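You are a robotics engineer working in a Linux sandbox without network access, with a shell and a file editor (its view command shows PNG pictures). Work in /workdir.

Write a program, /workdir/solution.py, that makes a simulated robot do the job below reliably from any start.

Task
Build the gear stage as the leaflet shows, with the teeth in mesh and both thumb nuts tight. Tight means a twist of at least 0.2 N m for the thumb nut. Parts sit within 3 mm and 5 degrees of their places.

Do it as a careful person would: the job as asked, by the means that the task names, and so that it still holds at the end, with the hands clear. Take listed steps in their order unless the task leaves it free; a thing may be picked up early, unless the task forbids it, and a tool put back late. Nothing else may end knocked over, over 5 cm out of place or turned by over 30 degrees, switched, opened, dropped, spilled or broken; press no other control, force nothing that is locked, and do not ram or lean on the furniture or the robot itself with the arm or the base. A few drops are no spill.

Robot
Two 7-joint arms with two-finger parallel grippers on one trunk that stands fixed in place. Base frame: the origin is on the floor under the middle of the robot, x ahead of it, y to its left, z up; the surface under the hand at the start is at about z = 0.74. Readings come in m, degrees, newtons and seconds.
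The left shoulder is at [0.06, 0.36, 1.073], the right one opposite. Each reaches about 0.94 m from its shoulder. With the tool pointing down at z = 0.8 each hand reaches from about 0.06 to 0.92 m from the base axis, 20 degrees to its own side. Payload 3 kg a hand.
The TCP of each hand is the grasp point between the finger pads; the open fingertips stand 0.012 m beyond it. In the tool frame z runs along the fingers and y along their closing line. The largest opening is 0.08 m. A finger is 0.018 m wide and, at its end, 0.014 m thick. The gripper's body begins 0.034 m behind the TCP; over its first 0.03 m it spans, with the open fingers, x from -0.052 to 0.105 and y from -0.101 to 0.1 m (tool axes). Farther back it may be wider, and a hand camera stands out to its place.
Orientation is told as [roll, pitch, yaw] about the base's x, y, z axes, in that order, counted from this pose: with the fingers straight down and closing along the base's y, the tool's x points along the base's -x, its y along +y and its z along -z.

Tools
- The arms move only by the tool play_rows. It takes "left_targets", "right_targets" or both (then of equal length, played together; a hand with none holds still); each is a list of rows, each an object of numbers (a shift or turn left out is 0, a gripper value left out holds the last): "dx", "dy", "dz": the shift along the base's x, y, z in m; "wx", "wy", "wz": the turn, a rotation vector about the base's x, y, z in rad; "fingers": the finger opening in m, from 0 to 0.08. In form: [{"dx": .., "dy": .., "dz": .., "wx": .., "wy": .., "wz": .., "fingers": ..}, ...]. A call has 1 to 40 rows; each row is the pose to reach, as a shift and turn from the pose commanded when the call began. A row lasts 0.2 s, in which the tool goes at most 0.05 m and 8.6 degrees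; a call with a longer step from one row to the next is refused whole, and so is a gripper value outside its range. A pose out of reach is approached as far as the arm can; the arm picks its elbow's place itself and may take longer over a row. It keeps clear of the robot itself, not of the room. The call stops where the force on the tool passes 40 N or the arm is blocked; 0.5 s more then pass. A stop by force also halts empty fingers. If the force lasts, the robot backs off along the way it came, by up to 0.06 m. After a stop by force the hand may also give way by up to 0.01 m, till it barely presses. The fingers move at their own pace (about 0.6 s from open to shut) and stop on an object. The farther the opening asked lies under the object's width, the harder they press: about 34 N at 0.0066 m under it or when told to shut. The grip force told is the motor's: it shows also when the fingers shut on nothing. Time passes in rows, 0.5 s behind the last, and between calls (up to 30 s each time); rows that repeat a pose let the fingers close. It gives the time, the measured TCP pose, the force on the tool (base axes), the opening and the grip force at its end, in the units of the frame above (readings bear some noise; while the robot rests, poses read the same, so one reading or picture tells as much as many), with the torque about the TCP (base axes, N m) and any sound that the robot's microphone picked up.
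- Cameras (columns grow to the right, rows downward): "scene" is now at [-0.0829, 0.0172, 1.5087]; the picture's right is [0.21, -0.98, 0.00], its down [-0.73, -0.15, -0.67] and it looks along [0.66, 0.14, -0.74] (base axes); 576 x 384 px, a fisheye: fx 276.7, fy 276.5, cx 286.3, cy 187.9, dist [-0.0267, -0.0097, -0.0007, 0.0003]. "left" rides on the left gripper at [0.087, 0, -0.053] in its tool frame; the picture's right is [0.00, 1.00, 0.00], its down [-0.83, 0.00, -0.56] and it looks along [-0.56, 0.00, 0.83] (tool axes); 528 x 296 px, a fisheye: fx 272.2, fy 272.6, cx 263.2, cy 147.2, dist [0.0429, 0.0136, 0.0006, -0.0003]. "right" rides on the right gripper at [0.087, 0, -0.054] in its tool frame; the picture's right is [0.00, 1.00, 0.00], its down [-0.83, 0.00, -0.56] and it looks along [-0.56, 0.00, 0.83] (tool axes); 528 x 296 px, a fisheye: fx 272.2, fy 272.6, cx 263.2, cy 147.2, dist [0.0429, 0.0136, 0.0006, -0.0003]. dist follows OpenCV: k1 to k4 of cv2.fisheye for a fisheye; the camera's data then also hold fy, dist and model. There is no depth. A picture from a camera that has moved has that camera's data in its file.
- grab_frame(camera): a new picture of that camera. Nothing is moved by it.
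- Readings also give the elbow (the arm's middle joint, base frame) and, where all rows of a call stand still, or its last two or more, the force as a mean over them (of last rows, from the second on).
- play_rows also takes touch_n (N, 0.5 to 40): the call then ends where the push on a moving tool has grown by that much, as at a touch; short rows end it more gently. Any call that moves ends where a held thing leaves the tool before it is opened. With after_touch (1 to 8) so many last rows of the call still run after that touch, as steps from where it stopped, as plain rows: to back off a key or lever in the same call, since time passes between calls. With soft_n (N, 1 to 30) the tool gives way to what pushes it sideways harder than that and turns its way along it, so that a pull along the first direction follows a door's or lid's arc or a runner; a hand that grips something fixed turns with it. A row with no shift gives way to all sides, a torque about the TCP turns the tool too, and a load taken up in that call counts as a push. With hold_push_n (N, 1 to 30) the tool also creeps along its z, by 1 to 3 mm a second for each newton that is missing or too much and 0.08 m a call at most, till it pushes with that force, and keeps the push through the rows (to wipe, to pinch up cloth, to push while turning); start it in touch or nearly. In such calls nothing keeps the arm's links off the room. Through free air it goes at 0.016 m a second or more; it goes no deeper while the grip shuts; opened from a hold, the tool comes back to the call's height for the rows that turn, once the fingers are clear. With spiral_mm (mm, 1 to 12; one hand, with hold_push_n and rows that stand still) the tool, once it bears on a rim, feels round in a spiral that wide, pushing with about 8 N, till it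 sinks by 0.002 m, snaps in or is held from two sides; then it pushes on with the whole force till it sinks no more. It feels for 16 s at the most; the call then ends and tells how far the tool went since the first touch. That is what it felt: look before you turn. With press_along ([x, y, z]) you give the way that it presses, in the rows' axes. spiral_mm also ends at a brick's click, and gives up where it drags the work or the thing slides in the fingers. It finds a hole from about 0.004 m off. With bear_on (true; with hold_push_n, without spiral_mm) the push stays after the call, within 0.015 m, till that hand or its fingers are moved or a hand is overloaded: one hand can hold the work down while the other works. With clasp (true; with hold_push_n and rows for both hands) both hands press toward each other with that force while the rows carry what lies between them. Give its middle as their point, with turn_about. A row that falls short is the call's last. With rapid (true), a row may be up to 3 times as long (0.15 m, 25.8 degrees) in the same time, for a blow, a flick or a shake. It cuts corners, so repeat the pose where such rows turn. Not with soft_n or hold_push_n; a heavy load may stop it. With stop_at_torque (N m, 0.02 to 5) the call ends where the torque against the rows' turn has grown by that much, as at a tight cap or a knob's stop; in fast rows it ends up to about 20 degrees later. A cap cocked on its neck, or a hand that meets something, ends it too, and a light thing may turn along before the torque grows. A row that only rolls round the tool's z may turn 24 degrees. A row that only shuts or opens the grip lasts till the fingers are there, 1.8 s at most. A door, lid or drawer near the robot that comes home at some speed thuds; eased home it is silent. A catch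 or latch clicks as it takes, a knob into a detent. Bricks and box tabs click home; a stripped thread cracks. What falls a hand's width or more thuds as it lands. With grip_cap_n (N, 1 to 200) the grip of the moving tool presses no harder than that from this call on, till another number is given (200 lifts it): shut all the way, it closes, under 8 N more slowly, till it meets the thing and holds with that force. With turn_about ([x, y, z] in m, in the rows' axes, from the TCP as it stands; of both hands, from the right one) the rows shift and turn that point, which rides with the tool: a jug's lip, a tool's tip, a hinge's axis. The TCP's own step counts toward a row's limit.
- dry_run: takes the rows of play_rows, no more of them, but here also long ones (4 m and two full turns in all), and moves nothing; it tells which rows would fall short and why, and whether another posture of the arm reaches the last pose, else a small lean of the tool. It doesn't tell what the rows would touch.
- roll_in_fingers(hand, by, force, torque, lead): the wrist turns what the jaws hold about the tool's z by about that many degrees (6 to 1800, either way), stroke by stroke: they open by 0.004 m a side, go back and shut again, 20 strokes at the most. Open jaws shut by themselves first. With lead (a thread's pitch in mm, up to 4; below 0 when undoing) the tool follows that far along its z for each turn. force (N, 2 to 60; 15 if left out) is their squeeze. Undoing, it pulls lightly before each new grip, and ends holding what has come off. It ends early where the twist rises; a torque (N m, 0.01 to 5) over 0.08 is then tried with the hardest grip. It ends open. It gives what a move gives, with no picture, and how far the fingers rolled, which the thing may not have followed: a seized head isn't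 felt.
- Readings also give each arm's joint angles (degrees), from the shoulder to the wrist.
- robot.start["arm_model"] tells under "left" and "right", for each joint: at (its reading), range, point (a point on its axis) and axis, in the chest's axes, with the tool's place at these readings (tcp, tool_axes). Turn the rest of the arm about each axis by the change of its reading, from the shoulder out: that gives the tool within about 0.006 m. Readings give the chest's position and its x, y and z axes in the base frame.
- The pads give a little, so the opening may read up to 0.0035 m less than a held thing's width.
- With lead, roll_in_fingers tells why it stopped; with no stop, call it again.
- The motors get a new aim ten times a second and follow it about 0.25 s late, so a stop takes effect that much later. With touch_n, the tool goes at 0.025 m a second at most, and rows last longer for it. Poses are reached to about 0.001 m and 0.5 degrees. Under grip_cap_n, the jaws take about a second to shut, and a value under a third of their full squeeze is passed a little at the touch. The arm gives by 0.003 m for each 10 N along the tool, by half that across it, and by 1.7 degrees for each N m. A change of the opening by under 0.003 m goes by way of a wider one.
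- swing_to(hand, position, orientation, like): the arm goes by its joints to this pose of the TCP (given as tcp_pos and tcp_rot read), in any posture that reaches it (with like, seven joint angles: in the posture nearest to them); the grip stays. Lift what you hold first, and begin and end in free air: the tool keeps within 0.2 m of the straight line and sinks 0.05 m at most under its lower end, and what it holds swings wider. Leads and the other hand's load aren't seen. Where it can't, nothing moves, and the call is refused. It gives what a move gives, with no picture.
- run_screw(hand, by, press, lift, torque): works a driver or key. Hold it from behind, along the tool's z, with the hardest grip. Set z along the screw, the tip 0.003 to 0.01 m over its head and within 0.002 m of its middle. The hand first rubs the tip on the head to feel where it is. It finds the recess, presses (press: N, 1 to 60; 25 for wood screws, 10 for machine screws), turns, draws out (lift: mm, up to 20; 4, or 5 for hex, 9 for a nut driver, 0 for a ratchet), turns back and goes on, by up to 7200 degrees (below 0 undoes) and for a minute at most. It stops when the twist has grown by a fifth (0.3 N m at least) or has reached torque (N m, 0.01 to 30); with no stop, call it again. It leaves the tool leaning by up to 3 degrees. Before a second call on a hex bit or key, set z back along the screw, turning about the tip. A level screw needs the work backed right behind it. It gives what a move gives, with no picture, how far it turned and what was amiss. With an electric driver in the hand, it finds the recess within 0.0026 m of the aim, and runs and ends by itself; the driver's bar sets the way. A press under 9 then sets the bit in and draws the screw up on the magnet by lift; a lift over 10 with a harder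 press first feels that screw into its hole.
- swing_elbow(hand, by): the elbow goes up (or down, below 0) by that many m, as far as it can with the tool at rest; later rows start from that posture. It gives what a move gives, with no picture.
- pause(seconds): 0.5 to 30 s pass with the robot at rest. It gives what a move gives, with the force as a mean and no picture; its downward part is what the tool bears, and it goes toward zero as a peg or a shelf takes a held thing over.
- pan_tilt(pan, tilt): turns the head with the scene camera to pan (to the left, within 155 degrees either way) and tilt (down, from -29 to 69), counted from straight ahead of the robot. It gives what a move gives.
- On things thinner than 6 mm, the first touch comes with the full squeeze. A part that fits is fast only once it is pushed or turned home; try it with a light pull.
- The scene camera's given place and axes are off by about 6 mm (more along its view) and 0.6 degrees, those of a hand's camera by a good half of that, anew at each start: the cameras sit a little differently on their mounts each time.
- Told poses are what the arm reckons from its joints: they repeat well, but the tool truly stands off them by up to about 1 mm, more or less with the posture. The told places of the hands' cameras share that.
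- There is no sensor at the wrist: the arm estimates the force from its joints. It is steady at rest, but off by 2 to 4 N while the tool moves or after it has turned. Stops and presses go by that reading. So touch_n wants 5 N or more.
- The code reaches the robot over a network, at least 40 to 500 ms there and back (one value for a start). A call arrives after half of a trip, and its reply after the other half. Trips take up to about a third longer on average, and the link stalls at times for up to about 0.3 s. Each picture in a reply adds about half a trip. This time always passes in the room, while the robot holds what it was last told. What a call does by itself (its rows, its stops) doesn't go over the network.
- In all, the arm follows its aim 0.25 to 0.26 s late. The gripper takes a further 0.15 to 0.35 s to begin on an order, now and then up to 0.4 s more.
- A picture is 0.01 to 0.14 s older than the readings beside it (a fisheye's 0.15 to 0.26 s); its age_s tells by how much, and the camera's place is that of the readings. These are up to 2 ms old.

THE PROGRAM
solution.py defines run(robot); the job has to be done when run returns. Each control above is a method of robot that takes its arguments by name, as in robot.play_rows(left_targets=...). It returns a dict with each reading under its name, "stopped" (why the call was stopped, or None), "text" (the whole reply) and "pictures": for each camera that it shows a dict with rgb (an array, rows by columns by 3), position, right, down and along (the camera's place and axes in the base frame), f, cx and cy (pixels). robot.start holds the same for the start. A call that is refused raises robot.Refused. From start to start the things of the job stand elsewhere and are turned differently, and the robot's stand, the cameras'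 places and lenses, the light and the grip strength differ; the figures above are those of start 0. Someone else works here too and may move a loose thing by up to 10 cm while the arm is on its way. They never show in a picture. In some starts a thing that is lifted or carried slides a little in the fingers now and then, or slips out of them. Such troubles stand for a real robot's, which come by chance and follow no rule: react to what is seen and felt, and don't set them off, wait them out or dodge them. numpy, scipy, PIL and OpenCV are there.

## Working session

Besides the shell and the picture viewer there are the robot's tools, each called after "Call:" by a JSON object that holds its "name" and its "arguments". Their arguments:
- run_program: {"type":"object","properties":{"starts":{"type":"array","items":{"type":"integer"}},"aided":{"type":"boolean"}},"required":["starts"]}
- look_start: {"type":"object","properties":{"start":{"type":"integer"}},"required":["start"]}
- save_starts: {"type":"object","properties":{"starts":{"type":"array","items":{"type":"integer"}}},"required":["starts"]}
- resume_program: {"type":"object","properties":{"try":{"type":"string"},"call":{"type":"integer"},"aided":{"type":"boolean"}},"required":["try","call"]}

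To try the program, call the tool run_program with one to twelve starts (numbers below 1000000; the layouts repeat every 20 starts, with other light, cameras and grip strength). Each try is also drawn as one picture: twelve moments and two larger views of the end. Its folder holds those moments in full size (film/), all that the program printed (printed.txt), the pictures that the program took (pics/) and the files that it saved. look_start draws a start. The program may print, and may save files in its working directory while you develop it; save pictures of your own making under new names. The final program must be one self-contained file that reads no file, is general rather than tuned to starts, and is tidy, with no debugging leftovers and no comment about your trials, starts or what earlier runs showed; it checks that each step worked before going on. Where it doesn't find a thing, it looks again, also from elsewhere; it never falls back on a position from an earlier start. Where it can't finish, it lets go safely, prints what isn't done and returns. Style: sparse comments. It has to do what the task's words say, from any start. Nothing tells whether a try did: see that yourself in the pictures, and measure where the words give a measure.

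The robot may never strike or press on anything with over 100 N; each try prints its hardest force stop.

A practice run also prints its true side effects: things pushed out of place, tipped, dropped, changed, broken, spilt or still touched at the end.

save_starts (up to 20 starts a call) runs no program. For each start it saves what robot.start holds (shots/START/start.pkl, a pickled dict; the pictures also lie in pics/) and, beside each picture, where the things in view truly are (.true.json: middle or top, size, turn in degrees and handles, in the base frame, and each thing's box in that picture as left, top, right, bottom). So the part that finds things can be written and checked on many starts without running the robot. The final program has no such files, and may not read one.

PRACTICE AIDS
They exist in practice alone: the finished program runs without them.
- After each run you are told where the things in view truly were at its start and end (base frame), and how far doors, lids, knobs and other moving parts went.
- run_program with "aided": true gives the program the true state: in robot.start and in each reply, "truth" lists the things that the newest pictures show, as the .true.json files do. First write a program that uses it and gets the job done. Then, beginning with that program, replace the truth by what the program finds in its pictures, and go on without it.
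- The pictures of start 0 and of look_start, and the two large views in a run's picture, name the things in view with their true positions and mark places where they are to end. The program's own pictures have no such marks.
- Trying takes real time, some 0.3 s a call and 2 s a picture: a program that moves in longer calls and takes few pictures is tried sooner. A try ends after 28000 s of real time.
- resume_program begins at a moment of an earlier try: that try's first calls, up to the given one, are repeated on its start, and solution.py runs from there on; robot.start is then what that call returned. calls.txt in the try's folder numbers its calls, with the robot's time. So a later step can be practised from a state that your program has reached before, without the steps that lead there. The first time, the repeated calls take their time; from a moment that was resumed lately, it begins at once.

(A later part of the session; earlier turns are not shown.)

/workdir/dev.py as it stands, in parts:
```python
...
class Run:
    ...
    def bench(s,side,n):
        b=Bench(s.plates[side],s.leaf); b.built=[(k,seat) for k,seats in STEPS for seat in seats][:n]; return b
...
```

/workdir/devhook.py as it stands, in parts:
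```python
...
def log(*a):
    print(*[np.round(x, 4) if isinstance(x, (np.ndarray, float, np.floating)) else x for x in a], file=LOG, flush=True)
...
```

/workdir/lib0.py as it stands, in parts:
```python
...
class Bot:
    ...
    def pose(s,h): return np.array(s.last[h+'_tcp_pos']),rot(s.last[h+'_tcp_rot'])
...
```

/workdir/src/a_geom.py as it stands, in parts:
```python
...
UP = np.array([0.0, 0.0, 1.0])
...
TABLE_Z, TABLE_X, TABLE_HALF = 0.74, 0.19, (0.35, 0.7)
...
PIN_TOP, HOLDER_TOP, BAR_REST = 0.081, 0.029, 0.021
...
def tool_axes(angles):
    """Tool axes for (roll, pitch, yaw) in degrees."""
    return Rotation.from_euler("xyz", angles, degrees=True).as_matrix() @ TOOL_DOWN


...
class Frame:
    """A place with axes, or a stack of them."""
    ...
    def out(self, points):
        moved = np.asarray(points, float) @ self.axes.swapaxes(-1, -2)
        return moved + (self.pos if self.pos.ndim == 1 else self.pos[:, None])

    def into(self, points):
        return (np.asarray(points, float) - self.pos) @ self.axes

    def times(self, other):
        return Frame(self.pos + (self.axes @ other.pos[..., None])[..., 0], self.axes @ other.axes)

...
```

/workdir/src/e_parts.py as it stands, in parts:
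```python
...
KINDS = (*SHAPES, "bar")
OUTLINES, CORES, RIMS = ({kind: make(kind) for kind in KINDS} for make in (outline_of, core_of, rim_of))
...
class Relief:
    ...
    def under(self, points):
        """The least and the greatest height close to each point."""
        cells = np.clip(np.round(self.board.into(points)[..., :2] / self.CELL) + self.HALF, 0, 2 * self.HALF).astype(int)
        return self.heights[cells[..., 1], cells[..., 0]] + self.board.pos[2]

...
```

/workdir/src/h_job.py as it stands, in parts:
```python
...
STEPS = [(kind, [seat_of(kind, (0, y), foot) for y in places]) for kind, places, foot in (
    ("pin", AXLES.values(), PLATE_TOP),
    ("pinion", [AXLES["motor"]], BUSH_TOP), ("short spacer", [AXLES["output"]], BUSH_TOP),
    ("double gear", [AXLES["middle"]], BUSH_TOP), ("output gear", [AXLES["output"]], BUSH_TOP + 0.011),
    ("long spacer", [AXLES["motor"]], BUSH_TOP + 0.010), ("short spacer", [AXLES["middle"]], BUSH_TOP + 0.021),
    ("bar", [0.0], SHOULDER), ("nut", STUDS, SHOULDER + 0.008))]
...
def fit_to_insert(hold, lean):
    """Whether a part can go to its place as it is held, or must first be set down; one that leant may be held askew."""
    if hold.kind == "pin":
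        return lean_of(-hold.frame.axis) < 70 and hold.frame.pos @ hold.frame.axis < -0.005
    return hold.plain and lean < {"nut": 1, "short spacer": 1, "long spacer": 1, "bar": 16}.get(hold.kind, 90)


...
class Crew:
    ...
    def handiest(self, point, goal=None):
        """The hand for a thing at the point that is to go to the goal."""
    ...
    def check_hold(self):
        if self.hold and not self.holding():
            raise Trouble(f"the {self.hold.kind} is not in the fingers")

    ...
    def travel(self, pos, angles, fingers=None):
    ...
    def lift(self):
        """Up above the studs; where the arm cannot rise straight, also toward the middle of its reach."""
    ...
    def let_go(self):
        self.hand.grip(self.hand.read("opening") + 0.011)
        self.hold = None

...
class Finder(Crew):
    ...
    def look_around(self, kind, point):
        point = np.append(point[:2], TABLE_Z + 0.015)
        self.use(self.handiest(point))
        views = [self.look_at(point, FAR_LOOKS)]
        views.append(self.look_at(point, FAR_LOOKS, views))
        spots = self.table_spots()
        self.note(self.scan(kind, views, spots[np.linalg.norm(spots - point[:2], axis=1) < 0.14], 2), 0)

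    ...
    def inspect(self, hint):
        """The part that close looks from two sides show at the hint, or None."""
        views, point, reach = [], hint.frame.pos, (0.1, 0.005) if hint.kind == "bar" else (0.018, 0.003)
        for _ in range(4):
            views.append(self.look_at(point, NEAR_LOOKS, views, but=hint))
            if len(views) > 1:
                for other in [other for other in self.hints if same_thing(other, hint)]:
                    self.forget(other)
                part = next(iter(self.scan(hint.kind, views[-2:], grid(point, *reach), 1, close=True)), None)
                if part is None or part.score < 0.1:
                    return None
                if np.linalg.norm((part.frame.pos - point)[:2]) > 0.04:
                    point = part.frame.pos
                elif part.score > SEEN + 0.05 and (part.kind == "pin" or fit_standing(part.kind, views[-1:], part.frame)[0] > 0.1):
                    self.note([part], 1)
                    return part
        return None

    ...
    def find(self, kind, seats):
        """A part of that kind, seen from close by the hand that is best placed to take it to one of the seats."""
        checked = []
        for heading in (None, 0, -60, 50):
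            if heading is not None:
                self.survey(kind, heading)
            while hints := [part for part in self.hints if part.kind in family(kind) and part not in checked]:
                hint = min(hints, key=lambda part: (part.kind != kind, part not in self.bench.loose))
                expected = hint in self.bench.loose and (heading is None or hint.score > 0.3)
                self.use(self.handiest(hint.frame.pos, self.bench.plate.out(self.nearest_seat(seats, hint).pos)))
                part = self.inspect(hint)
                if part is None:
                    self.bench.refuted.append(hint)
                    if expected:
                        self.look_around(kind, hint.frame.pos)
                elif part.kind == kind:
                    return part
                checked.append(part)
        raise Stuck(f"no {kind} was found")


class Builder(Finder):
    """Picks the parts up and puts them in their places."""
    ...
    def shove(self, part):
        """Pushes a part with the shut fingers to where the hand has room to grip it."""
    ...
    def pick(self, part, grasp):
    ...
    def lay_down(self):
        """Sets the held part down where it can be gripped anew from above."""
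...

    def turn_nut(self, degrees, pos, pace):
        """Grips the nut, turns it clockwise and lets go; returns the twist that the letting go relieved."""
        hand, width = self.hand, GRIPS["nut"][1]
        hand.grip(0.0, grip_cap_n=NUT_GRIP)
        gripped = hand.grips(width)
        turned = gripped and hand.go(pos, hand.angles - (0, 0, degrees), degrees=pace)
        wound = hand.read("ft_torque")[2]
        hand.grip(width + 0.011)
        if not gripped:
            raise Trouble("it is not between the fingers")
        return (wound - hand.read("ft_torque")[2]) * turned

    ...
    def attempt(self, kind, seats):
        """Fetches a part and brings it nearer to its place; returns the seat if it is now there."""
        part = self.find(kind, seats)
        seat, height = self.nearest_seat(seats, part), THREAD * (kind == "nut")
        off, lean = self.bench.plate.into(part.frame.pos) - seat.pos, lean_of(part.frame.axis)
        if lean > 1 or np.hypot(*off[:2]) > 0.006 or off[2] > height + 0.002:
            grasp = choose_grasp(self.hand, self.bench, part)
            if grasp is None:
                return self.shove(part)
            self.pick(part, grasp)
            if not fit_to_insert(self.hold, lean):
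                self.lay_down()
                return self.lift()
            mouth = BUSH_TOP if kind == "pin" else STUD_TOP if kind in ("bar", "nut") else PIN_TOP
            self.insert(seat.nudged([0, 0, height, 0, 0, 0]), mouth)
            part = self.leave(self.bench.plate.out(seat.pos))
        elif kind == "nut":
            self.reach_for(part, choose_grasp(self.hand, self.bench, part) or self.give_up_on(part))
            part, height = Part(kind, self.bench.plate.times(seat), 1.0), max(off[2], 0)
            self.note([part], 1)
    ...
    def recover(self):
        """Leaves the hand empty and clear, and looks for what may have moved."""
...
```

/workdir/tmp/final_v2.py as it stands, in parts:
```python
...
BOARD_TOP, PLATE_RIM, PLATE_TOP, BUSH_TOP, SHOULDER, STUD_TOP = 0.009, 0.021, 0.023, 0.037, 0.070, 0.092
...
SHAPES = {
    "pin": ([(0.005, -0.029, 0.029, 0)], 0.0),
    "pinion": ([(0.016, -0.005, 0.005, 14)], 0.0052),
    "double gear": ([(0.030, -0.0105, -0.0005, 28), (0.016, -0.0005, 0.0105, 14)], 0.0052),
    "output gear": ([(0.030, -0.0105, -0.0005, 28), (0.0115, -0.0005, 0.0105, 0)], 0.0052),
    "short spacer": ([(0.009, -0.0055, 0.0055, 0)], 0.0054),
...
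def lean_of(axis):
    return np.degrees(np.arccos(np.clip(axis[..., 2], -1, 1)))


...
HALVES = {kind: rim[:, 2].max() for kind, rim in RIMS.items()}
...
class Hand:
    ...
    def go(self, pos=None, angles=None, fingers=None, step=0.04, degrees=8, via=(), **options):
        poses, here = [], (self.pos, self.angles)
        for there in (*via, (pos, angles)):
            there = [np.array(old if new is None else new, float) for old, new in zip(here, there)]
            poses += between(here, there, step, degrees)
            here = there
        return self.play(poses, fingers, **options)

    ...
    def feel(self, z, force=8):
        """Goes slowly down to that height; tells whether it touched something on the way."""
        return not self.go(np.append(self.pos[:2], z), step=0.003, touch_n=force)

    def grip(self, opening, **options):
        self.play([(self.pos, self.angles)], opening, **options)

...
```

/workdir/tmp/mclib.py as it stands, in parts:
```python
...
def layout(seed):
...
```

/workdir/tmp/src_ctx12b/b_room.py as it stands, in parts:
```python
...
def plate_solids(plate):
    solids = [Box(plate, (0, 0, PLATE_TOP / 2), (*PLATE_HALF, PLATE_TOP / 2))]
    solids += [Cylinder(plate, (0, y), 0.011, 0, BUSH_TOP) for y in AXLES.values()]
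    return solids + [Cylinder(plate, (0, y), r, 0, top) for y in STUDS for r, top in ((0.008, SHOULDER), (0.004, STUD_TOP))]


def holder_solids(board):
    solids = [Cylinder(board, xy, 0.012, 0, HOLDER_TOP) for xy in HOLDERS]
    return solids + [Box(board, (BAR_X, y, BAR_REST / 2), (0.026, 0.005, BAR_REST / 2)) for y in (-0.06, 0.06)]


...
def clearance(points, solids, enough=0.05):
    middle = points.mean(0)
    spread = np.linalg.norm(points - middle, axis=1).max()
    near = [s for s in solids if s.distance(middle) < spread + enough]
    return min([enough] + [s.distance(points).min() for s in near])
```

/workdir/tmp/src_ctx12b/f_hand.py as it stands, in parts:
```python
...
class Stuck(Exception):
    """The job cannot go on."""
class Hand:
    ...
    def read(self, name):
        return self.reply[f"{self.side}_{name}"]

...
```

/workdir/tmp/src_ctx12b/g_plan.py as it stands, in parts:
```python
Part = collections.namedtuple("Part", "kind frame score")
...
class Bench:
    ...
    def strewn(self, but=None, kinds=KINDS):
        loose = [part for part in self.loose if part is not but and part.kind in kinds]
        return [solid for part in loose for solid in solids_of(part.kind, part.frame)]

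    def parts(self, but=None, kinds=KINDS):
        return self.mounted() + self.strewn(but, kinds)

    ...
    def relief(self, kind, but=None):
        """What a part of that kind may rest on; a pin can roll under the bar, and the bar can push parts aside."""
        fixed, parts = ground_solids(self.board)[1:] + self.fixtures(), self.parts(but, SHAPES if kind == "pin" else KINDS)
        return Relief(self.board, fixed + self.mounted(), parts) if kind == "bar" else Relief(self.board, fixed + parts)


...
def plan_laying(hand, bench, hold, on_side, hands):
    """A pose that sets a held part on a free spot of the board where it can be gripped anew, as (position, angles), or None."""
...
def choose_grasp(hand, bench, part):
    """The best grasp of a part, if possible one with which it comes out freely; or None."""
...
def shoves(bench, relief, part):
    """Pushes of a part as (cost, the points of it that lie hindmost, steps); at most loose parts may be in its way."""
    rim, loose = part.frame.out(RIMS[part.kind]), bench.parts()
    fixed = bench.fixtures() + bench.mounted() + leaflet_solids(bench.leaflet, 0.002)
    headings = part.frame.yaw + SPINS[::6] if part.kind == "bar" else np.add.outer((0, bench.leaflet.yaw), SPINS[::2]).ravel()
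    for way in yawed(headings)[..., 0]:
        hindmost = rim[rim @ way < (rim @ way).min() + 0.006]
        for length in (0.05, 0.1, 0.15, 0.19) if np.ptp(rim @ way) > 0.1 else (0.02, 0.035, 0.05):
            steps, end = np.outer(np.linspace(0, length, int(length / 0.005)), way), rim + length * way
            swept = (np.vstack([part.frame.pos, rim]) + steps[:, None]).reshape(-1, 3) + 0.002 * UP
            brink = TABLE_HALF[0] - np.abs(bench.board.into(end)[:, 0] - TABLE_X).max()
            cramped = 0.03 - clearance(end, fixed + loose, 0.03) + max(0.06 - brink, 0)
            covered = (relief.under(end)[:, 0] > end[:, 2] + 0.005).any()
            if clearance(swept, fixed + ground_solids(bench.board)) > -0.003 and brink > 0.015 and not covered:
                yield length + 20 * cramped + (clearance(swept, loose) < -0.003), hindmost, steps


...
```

```bash
cd /workdir && cp -r src tmp/src_ctx13a && python3 - <<'E'
import re
p='src/g_plan.py'; s=open(p).read()
s=s.replace('''    def parts(self, but=None, kinds=KINDS):
''','''    def roof(self, but=None):
        """The bar while it lies on its rests, where a small part can roll under it."""
        return [solid for solid in self.strewn(but, ["bar"]) if solid.frame.pos[2] > TABLE_Z + BAR_REST]

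    def parts(self, but=None, kinds=KINDS):
''')
s=s.replace('''            covered = (relief.under(end)[:, 0] > end[:, 2] + 0.005).any()
''','''            covered = (relief.under(end)[:, 0] > end[:, 2] + 0.005).any() or clearance(end + 0.01 * UP, bench.roof()) < 0
''')
open(p,'w').write(s)
p='src/h_job.py'; s=open(p).read()
s=s.replace('''        """A part of that kind, seen from close by the hand that is best placed to take it to one of the seats."""''',
'''        """A part of that kind, seen from close by the hand that is best placed to take it to one of the seats; or None."""''')
s=s.replace('''        raise Stuck(f"no {kind} was found")
''','''        return None
''')
s=s.replace('''    def turn_nut(self''','''    def uncover(self, kind):
        """Takes the bar off its rests and sets it aside, to get at a part that may lie under it."""
        seats = dict(STEPS)["bar"]
        bar = self.bench.roof() and self.find("bar", seats)
        if not bar:
            raise Stuck(f"no {kind} was found in the open")
        grasp = choose_grasp(self.hand, self.bench, bar)
        if grasp is None:
            return self.shove(bar)
        self.pick(bar, grasp)
        self.lay_down()
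        self.lift()
        self.find("bar", seats)

    def turn_nut(self''')
s=s.replace('''        part = self.find(kind, seats)
        seat, height''','''        part = self.find(kind, seats)
        if part is None:
            return self.uncover(kind)
        seat, height''')
s=s.replace('''            if grasp is None:
                return self.shove(part)
            self.pick(part, grasp)
''','''            if grasp is None:
                covered = clearance(part.frame.out(RIMS[kind]) + 0.01 * UP, self.bench.roof(part)) < 0
                return self.uncover(kind) if covered else self.shove(part)
            self.pick(part, grasp)
''')
open(p,'w').write(s)
E
diff -r tmp/src_ctx13a src; cat devhook.py | head -120; cat drops.py d_drop2.py; grep -n '' runs/047_start121/calls.txt | awk -F: 'NR>165 && NR<200' | cut -c1-140; wc -l runs/047_start121/calls.txt
```

```text
diff -r tmp/src_ctx13a/g_plan.py src/g_plan.py
39a40,43
>     def roof(self, but=None):
>         """The bar while it lies on its rests, where a small part can roll under it."""
>         return [solid for solid in self.strewn(but, ["bar"]) if solid.frame.pos[2] > TABLE_Z + BAR_REST]
> 
309c313
<             covered = (relief.under(end)[:, 0] > end[:, 2] + 0.005).any()
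---
>             covered = (relief.under(end)[:, 0] > end[:, 2] + 0.005).any() or clearance(end + 0.01 * UP, bench.roof()) < 0
diff -r tmp/src_ctx13a/h_job.py src/h_job.py
321c321
<         """A part of that kind, seen from close by the hand that is best placed to take it to one of the seats."""
---
>         """A part of that kind, seen from close by the hand that is best placed to take it to one of the seats; or None."""
338c338
<         raise Stuck(f"no {kind} was found")
---
>         return None
465a466,479
>     def uncover(self, kind):
>         """Takes the bar off its rests and sets it aside, to get at a part that may lie under it."""
>         seats = dict(STEPS)["bar"]
>         bar = self.bench.roof() and self.find("bar", seats)
>         if not bar:
>             raise Stuck(f"no {kind} was found in the open")
>         grasp = choose_grasp(self.hand, self.bench, bar)
>         if grasp is None:
>             return self.shove(bar)
>         self.pick(bar, grasp)
>         self.lay_down()
>         self.lift()
>         self.find("bar", seats)
> 
514a529,530
>         if part is None:
>             return self.uncover(kind)
520c536,537
<                 return self.shove(part)
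---
>                 covered = clearance(part.frame.out(RIMS[kind]) + 0.01 * UP, self.bench.roof(part)) < 0
>                 return self.uncover(kind) if covered else self.shove(part)


import pickle, time, traceback, resource
LOG, PICS = open("log.txt", "w"), []
def log(*a):
    print(*[np.round(x, 4) if isinstance(x, (np.ndarray, float, np.floating)) else x for x in a], file=LOG, flush=True)
np.set_printoptions(suppress=True, linewidth=200)
TRUTH, NAMES = {}, {'pinion': 'brass pinion', 'nut': 'thumb nut', 'pin': 'axle pin', 'bar': 'bridge bar'}
def truth_of(kind, pos):
    T = [t for t in TRUTH.get('now') or [] if t['name'] == NAMES.get(kind, kind)]
    if not T: return ''
    t = min(T, key=lambda t: np.linalg.norm(t['centre'] - pos))
    return 'err %s tilt %s' % (np.round((pos - t['centre']) * 1e3, 1), t['tilt'])
class Spy:
    def __init__(s, r): s.r, s.start, s.Refused, s.n, s.t, s.last = r, r.start, r.Refused, 0, 0, r.start
    def __getattr__(s, name):
        def call(**k):
            s.n += 1; out = getattr(s.r, name)(**k); s.t = out.get('t', s.t)
            if name == 'grab_frame':
                TRUTH['now'] = out.get('truth'); side = k['camera']
                PICS.append(('%d' % s.n, side, out['pictures'][side], out.get('truth'), {a: b for a, b in s.last.items() if a not in ('pictures', 'text', 'truth', 'arm_model')}))
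                log('   #%d pic %d %s' % (s.n, len(PICS) - 1, side))
            else:
                s.last = out; side = k.get('hand') or ('left' if 'left_targets' in k else 'right')
                opts = {a: b for a, b in k.items() if 'targets' not in a}; extra = [l for l in out['text'].split('\n') if not l.startswith(('t:', 'left_', 'right_', 'chest', 'head', 'left joints', 'right joints', 'stops so far'))]
                log('   #%d t%.0f' % (s.n, s.t), side[0], opts or '', *[out[side + '_' + a] for a in ('tcp_pos', 'tcp_rot', 'opening', 'ft_force')], 'q3', out[side + '_joint angles'][2], 'ez', out[side + '_elbow'][2], ' | '.join(extra)[:400])
            return out
        return call
def spy(owner, name, show):
    f = owner[name] if isinstance(owner, dict) else getattr(owner, name)
    def g(*a, **k):
        t = time.process_time(); r = f(*a, **k); log(name.upper(), *show(r, *a), 'cpu %.1f' % (time.process_time() - t)); return r
    owner.__setitem__(name, g) if isinstance(owner, dict) else setattr(owner, name, g)
def pt(p): return '%s %.2f %s lean %.0f %s' % (p.kind, p.score, np.round(p.frame.pos, 4), lean_of(p.frame.axis), truth_of(p.kind, p.frame.pos))
GL = globals()
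spy(GL, 'locate', lambda r, *a: (r[0], r[1].pos, r[1].yaw))
spy(GL, 'calibrate', lambda r, v, k: (r[0], r[1].pos, r[1].yaw, 'mount', (v[0].eye.mount.pos - v[0].eye.told.pos) * 1e3, truth_of('gear plate', r[1].pos), MOUNTS.__setitem__(len(MOUNTS), (v[0].eye.mount.pos, v[0].eye.mount.axes, r[1].pos, r[1].axes))))
MOUNTS = {}
spy(Finder, 'scan', lambda r, s, kind, *a: (kind, *['\n      ' + pt(p) for p in r]))
spy(GL, 'choose_grasp', lambda g, h, b, p: (h.side, p.kind) + ((g.cost, g.hold.plain, g.hold.frame.pos, g.opening, *g.pose) if g else (None,)))
spy(GL, 'fit_held', lambda r, kind, v, h: (kind, r[0], (r[1].pos - h.pos) * 1e3, 'tip %.1f' % np.degrees(np.arccos(min(1, r[1].axis @ h.axis))), truth_of(kind, v.tool.out(r[1].pos))))
spy(GL, 'fit_standing', lambda r, kind, v, f: (kind, len(v), r[0], (r[1].pos - f.pos) * 1e3, truth_of(kind, r[1].pos)))
_follow = Builder.follow_plate
def follow(s, view):
    views, kit = [view.without(s.bench.parts() + solids_of(s.hold.kind, view.tool.times(s.hold.frame)))], s.bench.plate
    score, fit = fit_level(PLATE_OUTLINE, views, kit, 0.003)
    log('KIT', score, float(borne_out(PLATE_OUTLINE, views, kit[None], 0)[0]), (fit.pos - kit.pos) * 1e3, fit.yaw - kit.yaw); _follow(s, view)
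Builder.follow_plate = follow
spy(Builder, 'turn_nut', lambda r, s, d, *a: (d, r))
spy(Finder, 'find_plate', lambda r, s: (s.bench.plate.pos, s.bench.plate.yaw))
_astray = Hand.astray
def astray(s, limit):
    r = _astray(s, limit)
    if r and limit > 0.001: log('OFFSET', (s.tool.pos - s.pos) * 1e3, np.abs(s.tool.axes - tool_axes(s.angles)).max())
    return r
Hand.astray = astray
_attempt = Builder.attempt
def attempt(s, kind, seats):
    log('ATTEMPT', kind, 't', s.robot.t)
    try: r = _attempt(s, kind, seats)
    except Trouble as e: log('TROUBLE', kind, e); raise
    log('DONE' if r else 'AGAIN', kind); return r
Builder.attempt = attempt
_build = Builder.build
def build(s):
    try: _build(s)
    except Exception as e:
        log('FAILED', traceback.format_exc() if not isinstance(e, (Stuck, Trouble)) else e); raise
Builder.build = build
_run = run
def run(robot):
    r = Spy(robot)
    try: _run(r)
    except Exception: log(traceback.format_exc()); print(traceback.format_exc()[-600:])
    print('t %.0f calls %d pics %d cpu %.0f mem %d' % (r.t, r.n, len(PICS), time.process_time(), resource.getrusage(0).ru_maxrss // 1024))
    pickle.dump((PICS, MOUNTS), open('log.pkl', 'wb'))

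RNG, BUILDER = np.random.default_rng(), []
_init = Builder.__init__
def init(s, robot): _init(s, robot); BUILDER.append(s)
Builder.__init__ = init
_travel = Crew.travel
def travel(s, pos, angles, fingers=None):
    hold, hand = s.hold, s.hand
    if not (hold and hold.plain and DROP.get(hold.kind, 0) > 0 and RNG.random() < CHANCE): return _travel(s, pos, angles, fingers)
    DROP[hold.kind] -= 1
    corners = route(hand, s.bench, (np.array(pos, float), np.array(angles, float)), s.skin())
    hand.go(*corners[0], step=0.02); s.check_hold()
    poses = [corners[0]] + [p for a, b in zip(corners, corners[1:]) for p in between(a, b, SPACING(), 8)] + [corners[-1]] * 3
    k = RNG.integers(0, min(len(poses) - 2, 18)); start, rows = tool_axes(hand.angles), []
    for i, (p, a) in enumerate(poses[:k + 3]):
        spin = Rotation.from_matrix(tool_axes(a) @ start.T).as_rotvec()
        rows.append(dict(zip(("dx", "dy", "dz", "wx", "wy", "wz"), map(float, (*(p - hand.pos), *spin))), fingers=hold.width + 0.012 if i >= k else 0.0))
    hand.reply = s.robot.play_rows(**{hand.side + '_targets': rows}); hand.resync(); hand.grip(0.0)
    log('DROP', hold.kind, 'at kit', s.bench.plate.into(poses[min(k + 1, len(poses) - 1)][0])); print('(drop %s)' % hold.kind)
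    s.check_hold()
    raise Trouble('still held')
Crew.travel = travel
DROP, CHANCE = {'pin': 3}, 0.75
SPACING = lambda: RNG.choice([0.003, 0.01, 0.02])
_install = Builder.install
def install(s, kind, seats):
    if kind != 'pin': raise Stuck('(test ends after the pins)')
    return _install(s, kind, seats)
Builder.install = install
166:166 305.0 s play_rows
167:167 305.2 s grab_frame
168:168 307.1 s play_rows
169:169 308.1 s play_rows
170:170 309.2 s play_rows
171:171 312.1 s play_rows
172:172 313.4 s play_rows
173:173 315.1 s play_rows
174:174 318.3 s play_rows
175:175 319.9 s play_rows
176:176 320.8 s play_rows
177:177 322.4 s play_rows
178:178 322.7 s grab_frame
179:179 327.0 s play_rows
180:180 327.2 s grab_frame
181:181 331.7 s play_rows
182:182 331.9 s grab_frame
183:183 336.2 s play_rows
184:184 336.5 s grab_frame
185:185 338.5 s play_rows
186:186 339.4 s play_rows
187:187 339.7 s grab_frame
188:188 343.0 s play_rows
189:189 343.2 s grab_frame
190:190 346.5 s play_rows
191:191 346.7 s grab_frame
192:192 350.5 s play_rows
193:193 350.7 s grab_frame
194:194 354.0 s play_rows
195:195 354.2 s grab_frame
196:196 356.1 s play_rows
197:197 357.4 s play_rows
198:198 360.4 s play_rows
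199:199 361.7 s play_rows
606 runs/047_start121/calls.txt
```

```bash
cd /workdir && cat d_nonuts.py; cat d_shove.py; sed -n 90,140p dev.py; cat tmp/mc.py | head -60; cat src/f_hand.py
```

```text
def screw(s, seat, height):
    pass
Builder.screw = screw
_seated = Builder.seated
Builder.seated = lambda s, part: part.kind == 'nut' or _seated(s, part)

DROP, CHANCE = {'pin': 1, 'pinion': 1, 'short spacer': 2, 'long spacer': 1, 'nut': 1, 'bar': 2, 'double gear': 1}, 0.8
SPACING = lambda: RNG.choice([0.01, 0.02, 0.03])
spy(GL, 'plan_shove', lambda r, h, b, p: (h.side, p.kind, b.plate.into(p.frame.pos), 'lean %.0f' % lean_of(p.frame.axis)) + ((b.plate.into(r[0][0]), r[0][1], r[1]) if r else (None,)))
FORCE, _seen = [], dict(DROP)
_choose = choose_grasp
def choose_grasp(hand, bench, part):
    if _seen.get(part.kind, 0) > DROP.get(part.kind, 0) and part.kind != 'bar':
        _seen[part.kind] = DROP[part.kind]
        log('FORCED SHOVE', part.kind); return None
    return _choose(hand, bench, part)
def samples(pattern='*'):
    import re
    for d in sorted(glob.glob('/workdir/runs/%s/log.txt'%pattern)):
        S=[l for l in open(d) if l.startswith('SAMPLE')]
        if S:
            name=d.split('/')[-2]; R=Run(name)
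            for l in S:
                m=re.match(r'SAMPLE (\d+) (\d+) (.*)',l); yield R,int(name.split('start')[1]),int(m.group(1)),int(m.group(2)),eval(m.group(3))
from mclib import *
seed0,n=int(sys.argv[1]),int(sys.argv[2])
for seed in range(seed0,seed0+n):
    F,B,kit,leaf=layout(seed)
    spots=F.table_spots(); notes=[]
    eye=Eye(F.robot.start['pictures']['left']); cams=[]
    for hand in F.hands:
        for p in kit.out(raised(np.multiply([(-0.04, 0.3), (0.2, 0.3), (0.2, 0.09), (-0.04, 0.09)], (1, hand.sign)),BOARD_TOP)):
            try: pos,ang=viewpoint(hand,Bench(kit,leaf),p,FAR_LOOKS,heading=0); hand.angles=ang; cams.append(Frame(pos,tool_axes(ang)).times(eye.told))
            except Trouble as t: notes.append('overview: %s'%t)
    v=View(F.robot.start['pictures']['left'],eye,(0,0,0),0.08)
    for part in B.loose[4:]:
        seen=sum(lookup(np.uint8(v.open),v.pixels(c.into(part.frame.pos))[None,None]).any() and np.linalg.norm(c.pos-part.frame.pos)<.42 for c in cams)
        if seen<1 or np.linalg.norm(spots-part.frame.pos[:2],axis=1).min()>.005: notes.append('UNSEEN %s rel %s views %d'%(part.kind,kit.into(part.frame.pos),seen))
    for kind,seats in STEPS:
        for seat in seats:
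            part=next(p for p in B.loose if p.kind==kind); first=F.handiest(part.frame.pos,kit.out(seat.pos)); res=[]
            for hand in sorted(F.hands,key=lambda h:h is not first):
                try: viewpoint(hand,B,part.frame.pos,NEAR_LOOKS,but=part)
                except Trouble: res.append('nolook'); continue
                g=choose_grasp(hand,B,part)
                if not g: res.append('nograsp'); continue
                if fit_to_insert(g.hold,lean_of(part.frame.axis)):
                    keep=B.loose; B.loose=[p for p in keep if p is not part]; ok=plan_seating(hand,B,g.hold,kit.times(seat)); B.loose=keep
                    if ok is None: res.append('noseat'); continue
                res.append('ok %.1f'%g.cost); F.hand=hand; break
            if not res[-1].startswith('ok') or len(res)>1 or g.cost>2.5:
                notes.append('%s%s abs %s rel %s leaf %s lean %.0f %s %s'%('' if res[-1].startswith('ok') else 'FAIL ',kind,np.round(part.frame.pos[:2],3).tolist(),np.round(kit.into(part.frame.pos)[:2],3).tolist(),np.round(leaf.into(part.frame.pos)[:2],3).tolist(),lean_of(part.frame.axis),first.side,res))
            B.loose=[p for p in B.loose if p is not part]; B.built.append((kind,seat))
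    for x in notes: print(seed,kit.pos[:2],x,flush=True)
print('done',seed0,n)


PARKING, PARKED_JOINTS = (0.35, 0.75, 1.06), [-15, -12, -37, 131, -9, 59, -47]


class Trouble(Exception):
    """A step did not go as it should."""


class Stuck(Exception):
    """The job cannot go on."""


class Hand:
    """One arm, with the pose last commanded: a position and (roll, pitch, yaw), the yaw not wrapped."""

    def __init__(self, robot, side):
        self.robot, self.side, self.reply, self.eye = robot, side, robot.start, None
        self.sign = 1 if side == "left" else -1
        model = robot.start["arm_model"][side]
        self.shoulder = np.array(model["point"][0]) + robot.start["chest position"]
        self.wrist_range = model["range"][6]
        self.failed, self.stalls = [], 0
        self.resync()

    def read(self, name):
        return self.reply[f"{self.side}_{name}"]

    @property
    def tool(self):
        return Frame(self.read("tcp_pos"), tool_axes(self.read("tcp_rot")))

    def azimuth(self, pos):
        return np.degrees(np.arctan2(pos[..., 1] - self.shoulder[1], pos[..., 0] - self.shoulder[0]))

    def easy_yaw(self, pos):
        """The yaw at which the wrist is in the middle of its range."""
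        return self.azimuth(pos) + self.sign * np.mean(self.wrist_range)

    def resync(self):
        self.pos, self.angles = np.array(self.read("tcp_pos")), np.array(self.read("tcp_rot"))
        by_wrist = self.azimuth(self.pos) + self.sign * self.read("joint angles")[6]
        self.angles[2] += 360 * round((by_wrist - self.angles[2]) / 360)

    def strain(self, tools):
        """A cost that grows near the arm's shortest and longest reach and near the other shoulder, and is infinite beyond."""
        wrist = tools.pos - 0.21 * tools.axis
        own, other = (np.linalg.norm(wrist[..., :2] - self.shoulder[:2] * (1, side), axis=-1) for side in (1, -1))
        height = wrist[..., 2] - self.shoulder[2]
        near, far = np.hypot(own - 0.088, height.clip(0)), np.hypot(own - 0.088, height)
        cost = np.interp(near, (0.205, 0.26, 0.45), (1.0, 0.05, 0.0)) + np.interp(far, (0.45, 0.66, 0.71), (0.0, 0.15, 1.0))
        return np.where((near > 0.205) & (far < 0.71) & (other > 0.18), cost + np.interp(other, (0.18, 0.22), (0.6, 0.0)), np.inf)

    def stances(self, tools):
        """The angles for each tool frame, and what it costs to take it."""
        angles = Rotation.from_matrix(tools.axes @ TOOL_DOWN).as_euler("xyz", degrees=True)
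        middle = self.easy_yaw(tools.pos)
        twist = (angles[:, 2] - middle + 180) % 360 - 180
        angles[:, 2] = middle + twist
        spare = np.ptp(self.wrist_range) / 2 - np.abs(twist) - 0.3 * lean_of(-tools.axis)
        cost = self.strain(tools) + np.abs(angles[:, 2] - self.angles[2]) / 1000 + np.clip(40 - spare, 0, None) / 200
        for pos, bad in self.failed:
            cost += 0.7 * np.exp(-np.linalg.norm(tools.pos - pos, axis=1) / 0.05 - np.linalg.norm(angles - bad, axis=1) / 40)
        return angles, np.where(spare > 15, cost, np.inf)

    def play(self, poses, fingers=None, **options):
        """Plays poses as rows; tells whether they all ran."""
        for first in range(0, len(poses), 22):
            batch, start, rows = poses[first:first + 22], tool_axes(self.angles), []
            for pos, angles in batch:
                spin = Rotation.from_matrix(tool_axes(angles) @ start.T).as_rotvec()
                rows.append(dict(zip(("dx", "dy", "dz", "wx", "wy", "wz"), map(float, (*(pos - self.pos), *spin)))))
                if fingers is not None:
                    rows[-1]["fingers"] = float(np.clip(fingers, 0, 0.08))
            self.reply = self.robot.play_rows(**{f"{self.side}_targets": rows}, **options)
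            stopped = self.reply["stopped"] or ("out of reach" in self.reply["text"] and "out of reach")
            if stopped and "row's line" in stopped and "touch_n" in options:
                way = unit(batch[-1][0] - self.pos)
                self.pos = self.pos + way * ((self.tool.pos - self.pos) @ way)
            elif stopped:
                self.resync()
            else:
                self.pos, self.angles = batch[-1]
            if stopped:
                self.stalls += not self.reply["stopped"]
                return False
        return True

    def go(self, pos=None, angles=None, fingers=None, step=0.04, degrees=8, via=(), **options):
        poses, here = [], (self.pos, self.angles)
        for there in (*via, (pos, angles)):
            there = [np.array(old if new is None else new, float) for old, new in zip(here, there)]
            poses += between(here, there, step, degrees)
            here = there
        return self.play(poses, fingers, **options)

    def astray(self, limit):
        tool = self.tool
        return max(np.linalg.norm(tool.pos - self.pos), np.abs(tool.axes - tool_axes(self.angles)).max() / 12) > limit

    def settle(self):
        """Lets the arm come to rest in free air, and makes up for a commanded pose that gave way at an earlier stop."""
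        goal = self.pos, self.angles
        if self.astray(0.0007) and not self.play([goal]):
            return False
        if self.astray(0.0015):
            self.resync()
            return self.go(*goal)
        return True

    def rise(self, height):
        return self.go(self.pos + height * UP, step=0.02)

    def feel(self, z, force=8):
        """Goes slowly down to that height; tells whether it touched something on the way."""
        return not self.go(np.append(self.pos[:2], z), step=0.003, touch_n=force)

    def grip(self, opening, **options):
        self.play([(self.pos, self.angles)], opening, **options)

    def grips(self, width):
        return -0.0045 < self.read("opening") - width < 0.002

    @property
    def swivel(self):
        """The turn of the upper arm, which drifts as the hand moves about."""
        return self.read("joint angles")[2]

    @property
    def jammed(self):
        """Whether move after move falls short, or the wrist has turned over."""
        return self.stalls > 2 or abs(self.read("joint angles")[4]) > 110

    def unwind(self, pos, joints):
        self.reply = self.robot.swing_to(hand=self.side, position=list(pos), orientation=[0, 0, 0], like=joints)
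        self.resync()
        self.stalls = 0

    def unjam(self):
        """Swings the whole arm up about the shoulder, which asks nothing of the other joints, and there takes a plain posture."""
        arm, heading = self.pos - self.shoulder, float(np.clip(self.azimuth(self.pos), -40, 40))
        swings = turn(np.outer(np.radians(np.arange(0, 60, 3)), unit(np.cross(arm, UP))))
        tools = Frame(self.shoulder + swings @ arm, swings @ tool_axes(self.angles))
        self.play([pose for pose in zip(tools.pos, self.stances(tools)[0]) if pose[0][2] < 1.0])
        if self.pos[2] > 0.94:
            inward = -self.sign * heading
            self.unwind(self.shoulder + yawed(heading) @ (0.43, 0, 0), [inward, -20, 0, 140, 0, 60, inward])
        return not self.jammed

    def look(self):
        picture = self.robot.grab_frame(camera=self.side)["pictures"][self.side]
        self.eye = self.eye or Eye(picture)
        return View(picture, self.eye, self.read("tcp_pos"), self.read("opening"))


def between(a, b, step, degrees):
    count = int(max(1, np.ceil(np.linalg.norm(b[0] - a[0]) / step), np.ceil(np.abs(b[1] - a[1]).sum() / degrees)))
    return [(a[0] + (b[0] - a[0]) * f, a[1] + (b[1] - a[1]) * f) for f in np.arange(1, count + 1) / count]
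```

```bash
cd /workdir && export PYTHONPATH=$PYTHONPATH:.:tmp && cat tmp/mclib.py && cat > tmp/mcuncover.py <<'E'
from mclib import *
for seed in range(int(sys.argv[1]),int(sys.argv[2])):
    F,B,kit,leaf=layout(seed)
    bar=next(p for p in B.loose if p.kind=='bar')
    hand=F.handiest(bar.frame.pos,kit.out(dict(STEPS)['bar'][0].pos))
    g=choose_grasp(hand,B,bar)
    if g is None: print(seed,'no grasp'); continue
    B.loose=[p for p in B.loose if p is not bar]
    hand.pos,hand.angles=g.pose
    t=time.time(); pose=plan_laying(hand,B,g.hold,False,F.hands)
    if pose is None: print(seed,'no room'); continue
    left=Frame(pose[0],tool_axes(pose[1])).times(g.hold.frame); rim=left.out(RIMS['bar'])
    before={id(p):any(choose_grasp(h,B,p) for h in F.hands) for p in B.loose}
    new=Part('bar',left,1.0); c=clearance(rim,plate_solids(kit)),clearance(rim,holder_solids(kit)),clearance(rim,B.parts())
    B.loose.append(new)
    bad=[p.kind for p in B.loose if before.get(id(p),True) and not any(choose_grasp(h,B,p) for h in F.hands)]
    print(seed,np.round(kit.into(left.pos),3).tolist(),'yaw %.0f'%left.yaw,'plate/holders/parts',np.round(np.array(c)*1e3).tolist(),'xy range',np.round(kit.into(rim).min(0)[:2],3).tolist(),np.round(kit.into(rim).max(0)[:2],3).tolist(),bad,flush=True)
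E
(python3 tmp/mcuncover.py 0 12 & python3 tmp/mcuncover.py 12 24; wait)
```

```text
from dev import *
def rest(kind,xy,relief,rng):
    if rng.random()<0.08 and kind in('short spacer','long spacer','nut'):
        axes=turn(UP*rng.uniform(0,6.28))@turn((0,np.pi/2,0)); f=Frame([[*xy,0.8]],[axes]); relief.settle(kind,f); return f[0]
    leans=[0]+list(range(2,60,2)); turns=[(l,b) for l in leans for b in range(0,360,15)]
    axes=Rotation.from_euler('yz',turns,degrees=True).as_matrix()
    f=Frame(np.tile([*xy,0.8],(len(axes),1)),axes); relief.settle(kind,f)
    ok=relief.unrest(kind,f)<0.0012
    if not ok.any(): return None
    return f[np.where(ok,f.pos[:,2]+1e-5*lean_of(f.axis),9).argmin()]
RANGE={'pinion':(-.22,.40),'double gear':(0.0,.43),'output gear':(-.43,.05),'short spacer':(-.41,.2),'long spacer':(-.18,.39),'nut':(-.41,.15)}
def layout(seed):
    rng=np.random.default_rng(seed); F=Builder(Stub(0))
    kit=Frame((rng.choice([.405,.405,.455,.505,.555]),rng.choice([-.18,-.13,-.08,-.03,.02,.07,.12]),.74))
    A=yawed(rng.uniform(-18,18)); leaf=Frame(kit.pos+(rng.uniform(.32,.38),rng.uniform(-.13,.08),0)-0.0965*A[:,0],A)
    B=F.bench=Bench(kit,leaf); F.plates=dict.fromkeys(F.hands,kit); F.hand=F.hands[0]
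    B.loose=[Part('pin',kit.times(s),1.) for s in HOLDER_SEATS]+[Part('bar',kit.times(seat_of('bar',(BAR_X,0),BAR_REST)),1.)]
    relief=Relief(kit,ground_solids(kit)[1:])
    for kind in('double gear','output gear','pinion','short spacer','short spacer','long spacer','nut','nut'):
        while True:
            xy=kit.pos[:2]+(rng.uniform(-.135,.31),rng.uniform(*RANGE[kind]))
            if not .27<xy[0]<.78 or abs(xy[1])>.49: continue
            f=rest(kind,xy,relief,rng)
            if f is None: continue
            rim=f.out(RIMS[kind])
            if clearance(rim,B.fixtures()+B.parts())>.010 and clearance(rim,leaflet_solids(leaf,0))>.03 and leaf.into(f.pos)[0]<.03: break
        B.loose.append(Part(kind,f,1.))
    return F,B,kit,leaf
12 [-0.01, 0.24, 0.013] yaw 180 plate/holders/parts [26.0, 50.0, 42.0] xy range [-0.024, 0.134] [0.004, 0.346] []
0 [-0.03, -0.22, 0.013] yaw -30 plate/holders/parts [13.0, 50.0, 50.0] xy range [-0.095, -0.319] [0.035, -0.121] []
13 [0.03, -0.22, 0.015] yaw -30 plate/holders/parts [32.0, 50.0, 48.0] xy range [-0.035, -0.319] [0.095, -0.121] []
1 [0.15, 0.0, 0.015] yaw 60 plate/holders/parts [9.0, 11.0, 27.0] xy range [0.051, -0.065] [0.249, 0.065] []
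14 [-0.03, -0.26, 0.015] yaw 0 plate/holders/parts [46.0, 50.0, 21.0] xy range [-0.044, -0.366] [-0.016, -0.154] []
2 [-0.01, 0.24, 0.015] yaw 165 plate/holders/parts [26.0, 50.0, 16.0] xy range [-0.051, 0.134] [0.031, 0.346] []
15 [-0.05, 0.16, 0.015] yaw -15 plate/holders/parts [8.0, 50.0, 13.0] xy range [-0.091, 0.054] [-0.009, 0.266] []
16 [0.01, 0.2, 0.015] yaw -45 plate/holders/parts [15.0, 28.0, 35.0] xy range [-0.075, 0.115] [0.095, 0.285] []
17 [0.07, -0.22, 0.015] yaw 0 plate/holders/parts [15.0, 50.0, 50.0] xy range [0.056, -0.326] [0.084, -0.114] []
18 [0.01, 0.24, 0.015] yaw 180 plate/holders/parts [26.0, 50.0, 47.0] xy range [-0.004, 0.134] [0.024, 0.346] []
19 [-0.05, 0.16, 0.015] yaw 75 plate/holders/parts [13.0, 50.0, 11.0] xy range [-0.156, 0.119] [0.056, 0.201] []
3 [0.01, 0.28, 0.015] yaw -165 plate/holders/parts [50.0, 50.0, 13.0] xy range [-0.031, 0.174] [0.051, 0.386] []
20 [-0.05, 0.16, 0.015] yaw 165 plate/holders/parts [8.0, 50.0, 28.0] xy range [-0.091, 0.054] [-0.009, 0.266] []
4 [-0.03, -0.28, 0.015] yaw -15 plate/holders/parts [50.0, 50.0, 17.0] xy range [-0.071, -0.386] [0.011, -0.174] []
5 [-0.05, -0.24, 0.015] yaw 0 plate/holders/parts [26.0, 50.0, 49.0] xy range [-0.064, -0.346] [-0.036, -0.134] []
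21 [0.15, 0.0, 0.015] yaw 60 plate/holders/parts [9.0, 11.0, 28.0] xy range [0.051, -0.065] [0.249, 0.065] []
6 [-0.01, 0.24, 0.015] yaw 0 plate/holders/parts [26.0, 50.0, 50.0] xy range [-0.024, 0.134] [0.004, 0.346] []
22 [-0.01, 0.24, 0.015] yaw 180 plate/holders/parts [26.0, 50.0, 50.0] xy range [-0.024, 0.134] [0.004, 0.346] []
7 [-0.01, 0.18, 0.015] yaw -45 plate/holders/parts [14.0, 50.0, 50.0] xy range [-0.095, 0.095] [0.075, 0.265] []
23 [0.01, 0.22, 0.015] yaw 30 plate/holders/parts [16.0, 50.0, 50.0] xy range [-0.055, 0.121] [0.075, 0.319] []
8 [0.01, 0.22, 0.015] yaw 150 plate/holders/parts [13.0, 50.0, 50.0] xy range [-0.055, 0.121] [0.075, 0.319] []
9 [0.07, -0.24, 0.015] yaw 0 plate/holders/parts [30.0, 50.0, 50.0] xy range [0.056, -0.346] [0.084, -0.134] []
10 [0.13, -0.2, 0.015] yaw 0 plate/holders/parts [50.0, 29.0, 50.0] xy range [0.116, -0.306] [0.144, -0.094] []
11 [0.01, 0.24, 0.015] yaw 180 plate/holders/parts [26.0, 50.0, 32.0] xy range [-0.004, 0.134] [0.024, 0.346] []
```

```bash
cd /workdir && python3 - <<'E'
p='src/h_job.py'; s=open(p).read()
s=s.replace('''        self.pick(bar, grasp)
        self.lay_down()
''','''        self.pick(bar, grasp)
        self.bench.refuted.append(bar)
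        self.lay_down()
''')
open(p,'w').write(s)
E
cat > d_under.py <<'E'

RNG = np.random.default_rng()
_stock = Builder.take_stock
def take_stock(s):
    _stock(s)
    kind = str(RNG.choice(['short spacer', 'short spacer', 'pinion'])); r = SHAPES[kind][0][0][0]
    for _ in range(4):
        try:
            part = s.find(kind, [seat for k, seats in STEPS if k == kind for seat in seats])
            g = choose_grasp(s.hand, s.bench, part); s.pick(part, g)
            if not fit_to_insert(s.hold, lean_of(part.frame.axis)):
                s.lay_down(); s.lift(); continue
            y = RNG.uniform(-0.025, 0.025); spot = s.bench.board.out((0.098 - 0.5 * r, y, BOARD_TOP + HALVES[kind]))
            pos = spot + s.hold.frame.pos[2] * UP
            s.travel(pos + 0.08 * UP, (0, 0, 0)); s.hand.go(pos + 0.012 * UP, step=0.02); s.hand.feel(pos[2] - 0.003, 6); s.check_hold(); s.let_go(); s.lift()
            break
        except Trouble as t:
            log('PRE', t); s.recover()
    start = np.append(spot[:2] - (r + 0.013, 0), TABLE_Z + BOARD_TOP + 0.0145)
    s.hand.go(start + 0.09 * UP, (0, 0, 0), fingers=0.0); s.hand.grip(0.0); s.hand.go(start + 0.02 * UP, step=0.02); s.hand.feel(start[2])
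    end = np.append(s.bench.board.out((0.116 - 0.012, y, 0))[:2], s.hand.pos[2])
    s.hand.go(end, step=0.004, touch_n=8); s.hand.go(s.hand.pos - (0.004, 0, 0)); s.lift()
    log('UNDER', kind); print('(%s under the bar)' % kind)
    s.look_around(kind, end)
Builder.take_stock = take_stock
_uncover = Builder.uncover
def uncover(s, kind):
    log('UNCOVER', kind); print('(uncover %s)' % kind); return _uncover(s, kind)
Builder.uncover = uncover
E
./build.sh d_under.py d_nonuts.py
```

```text
2073 solution.py
```

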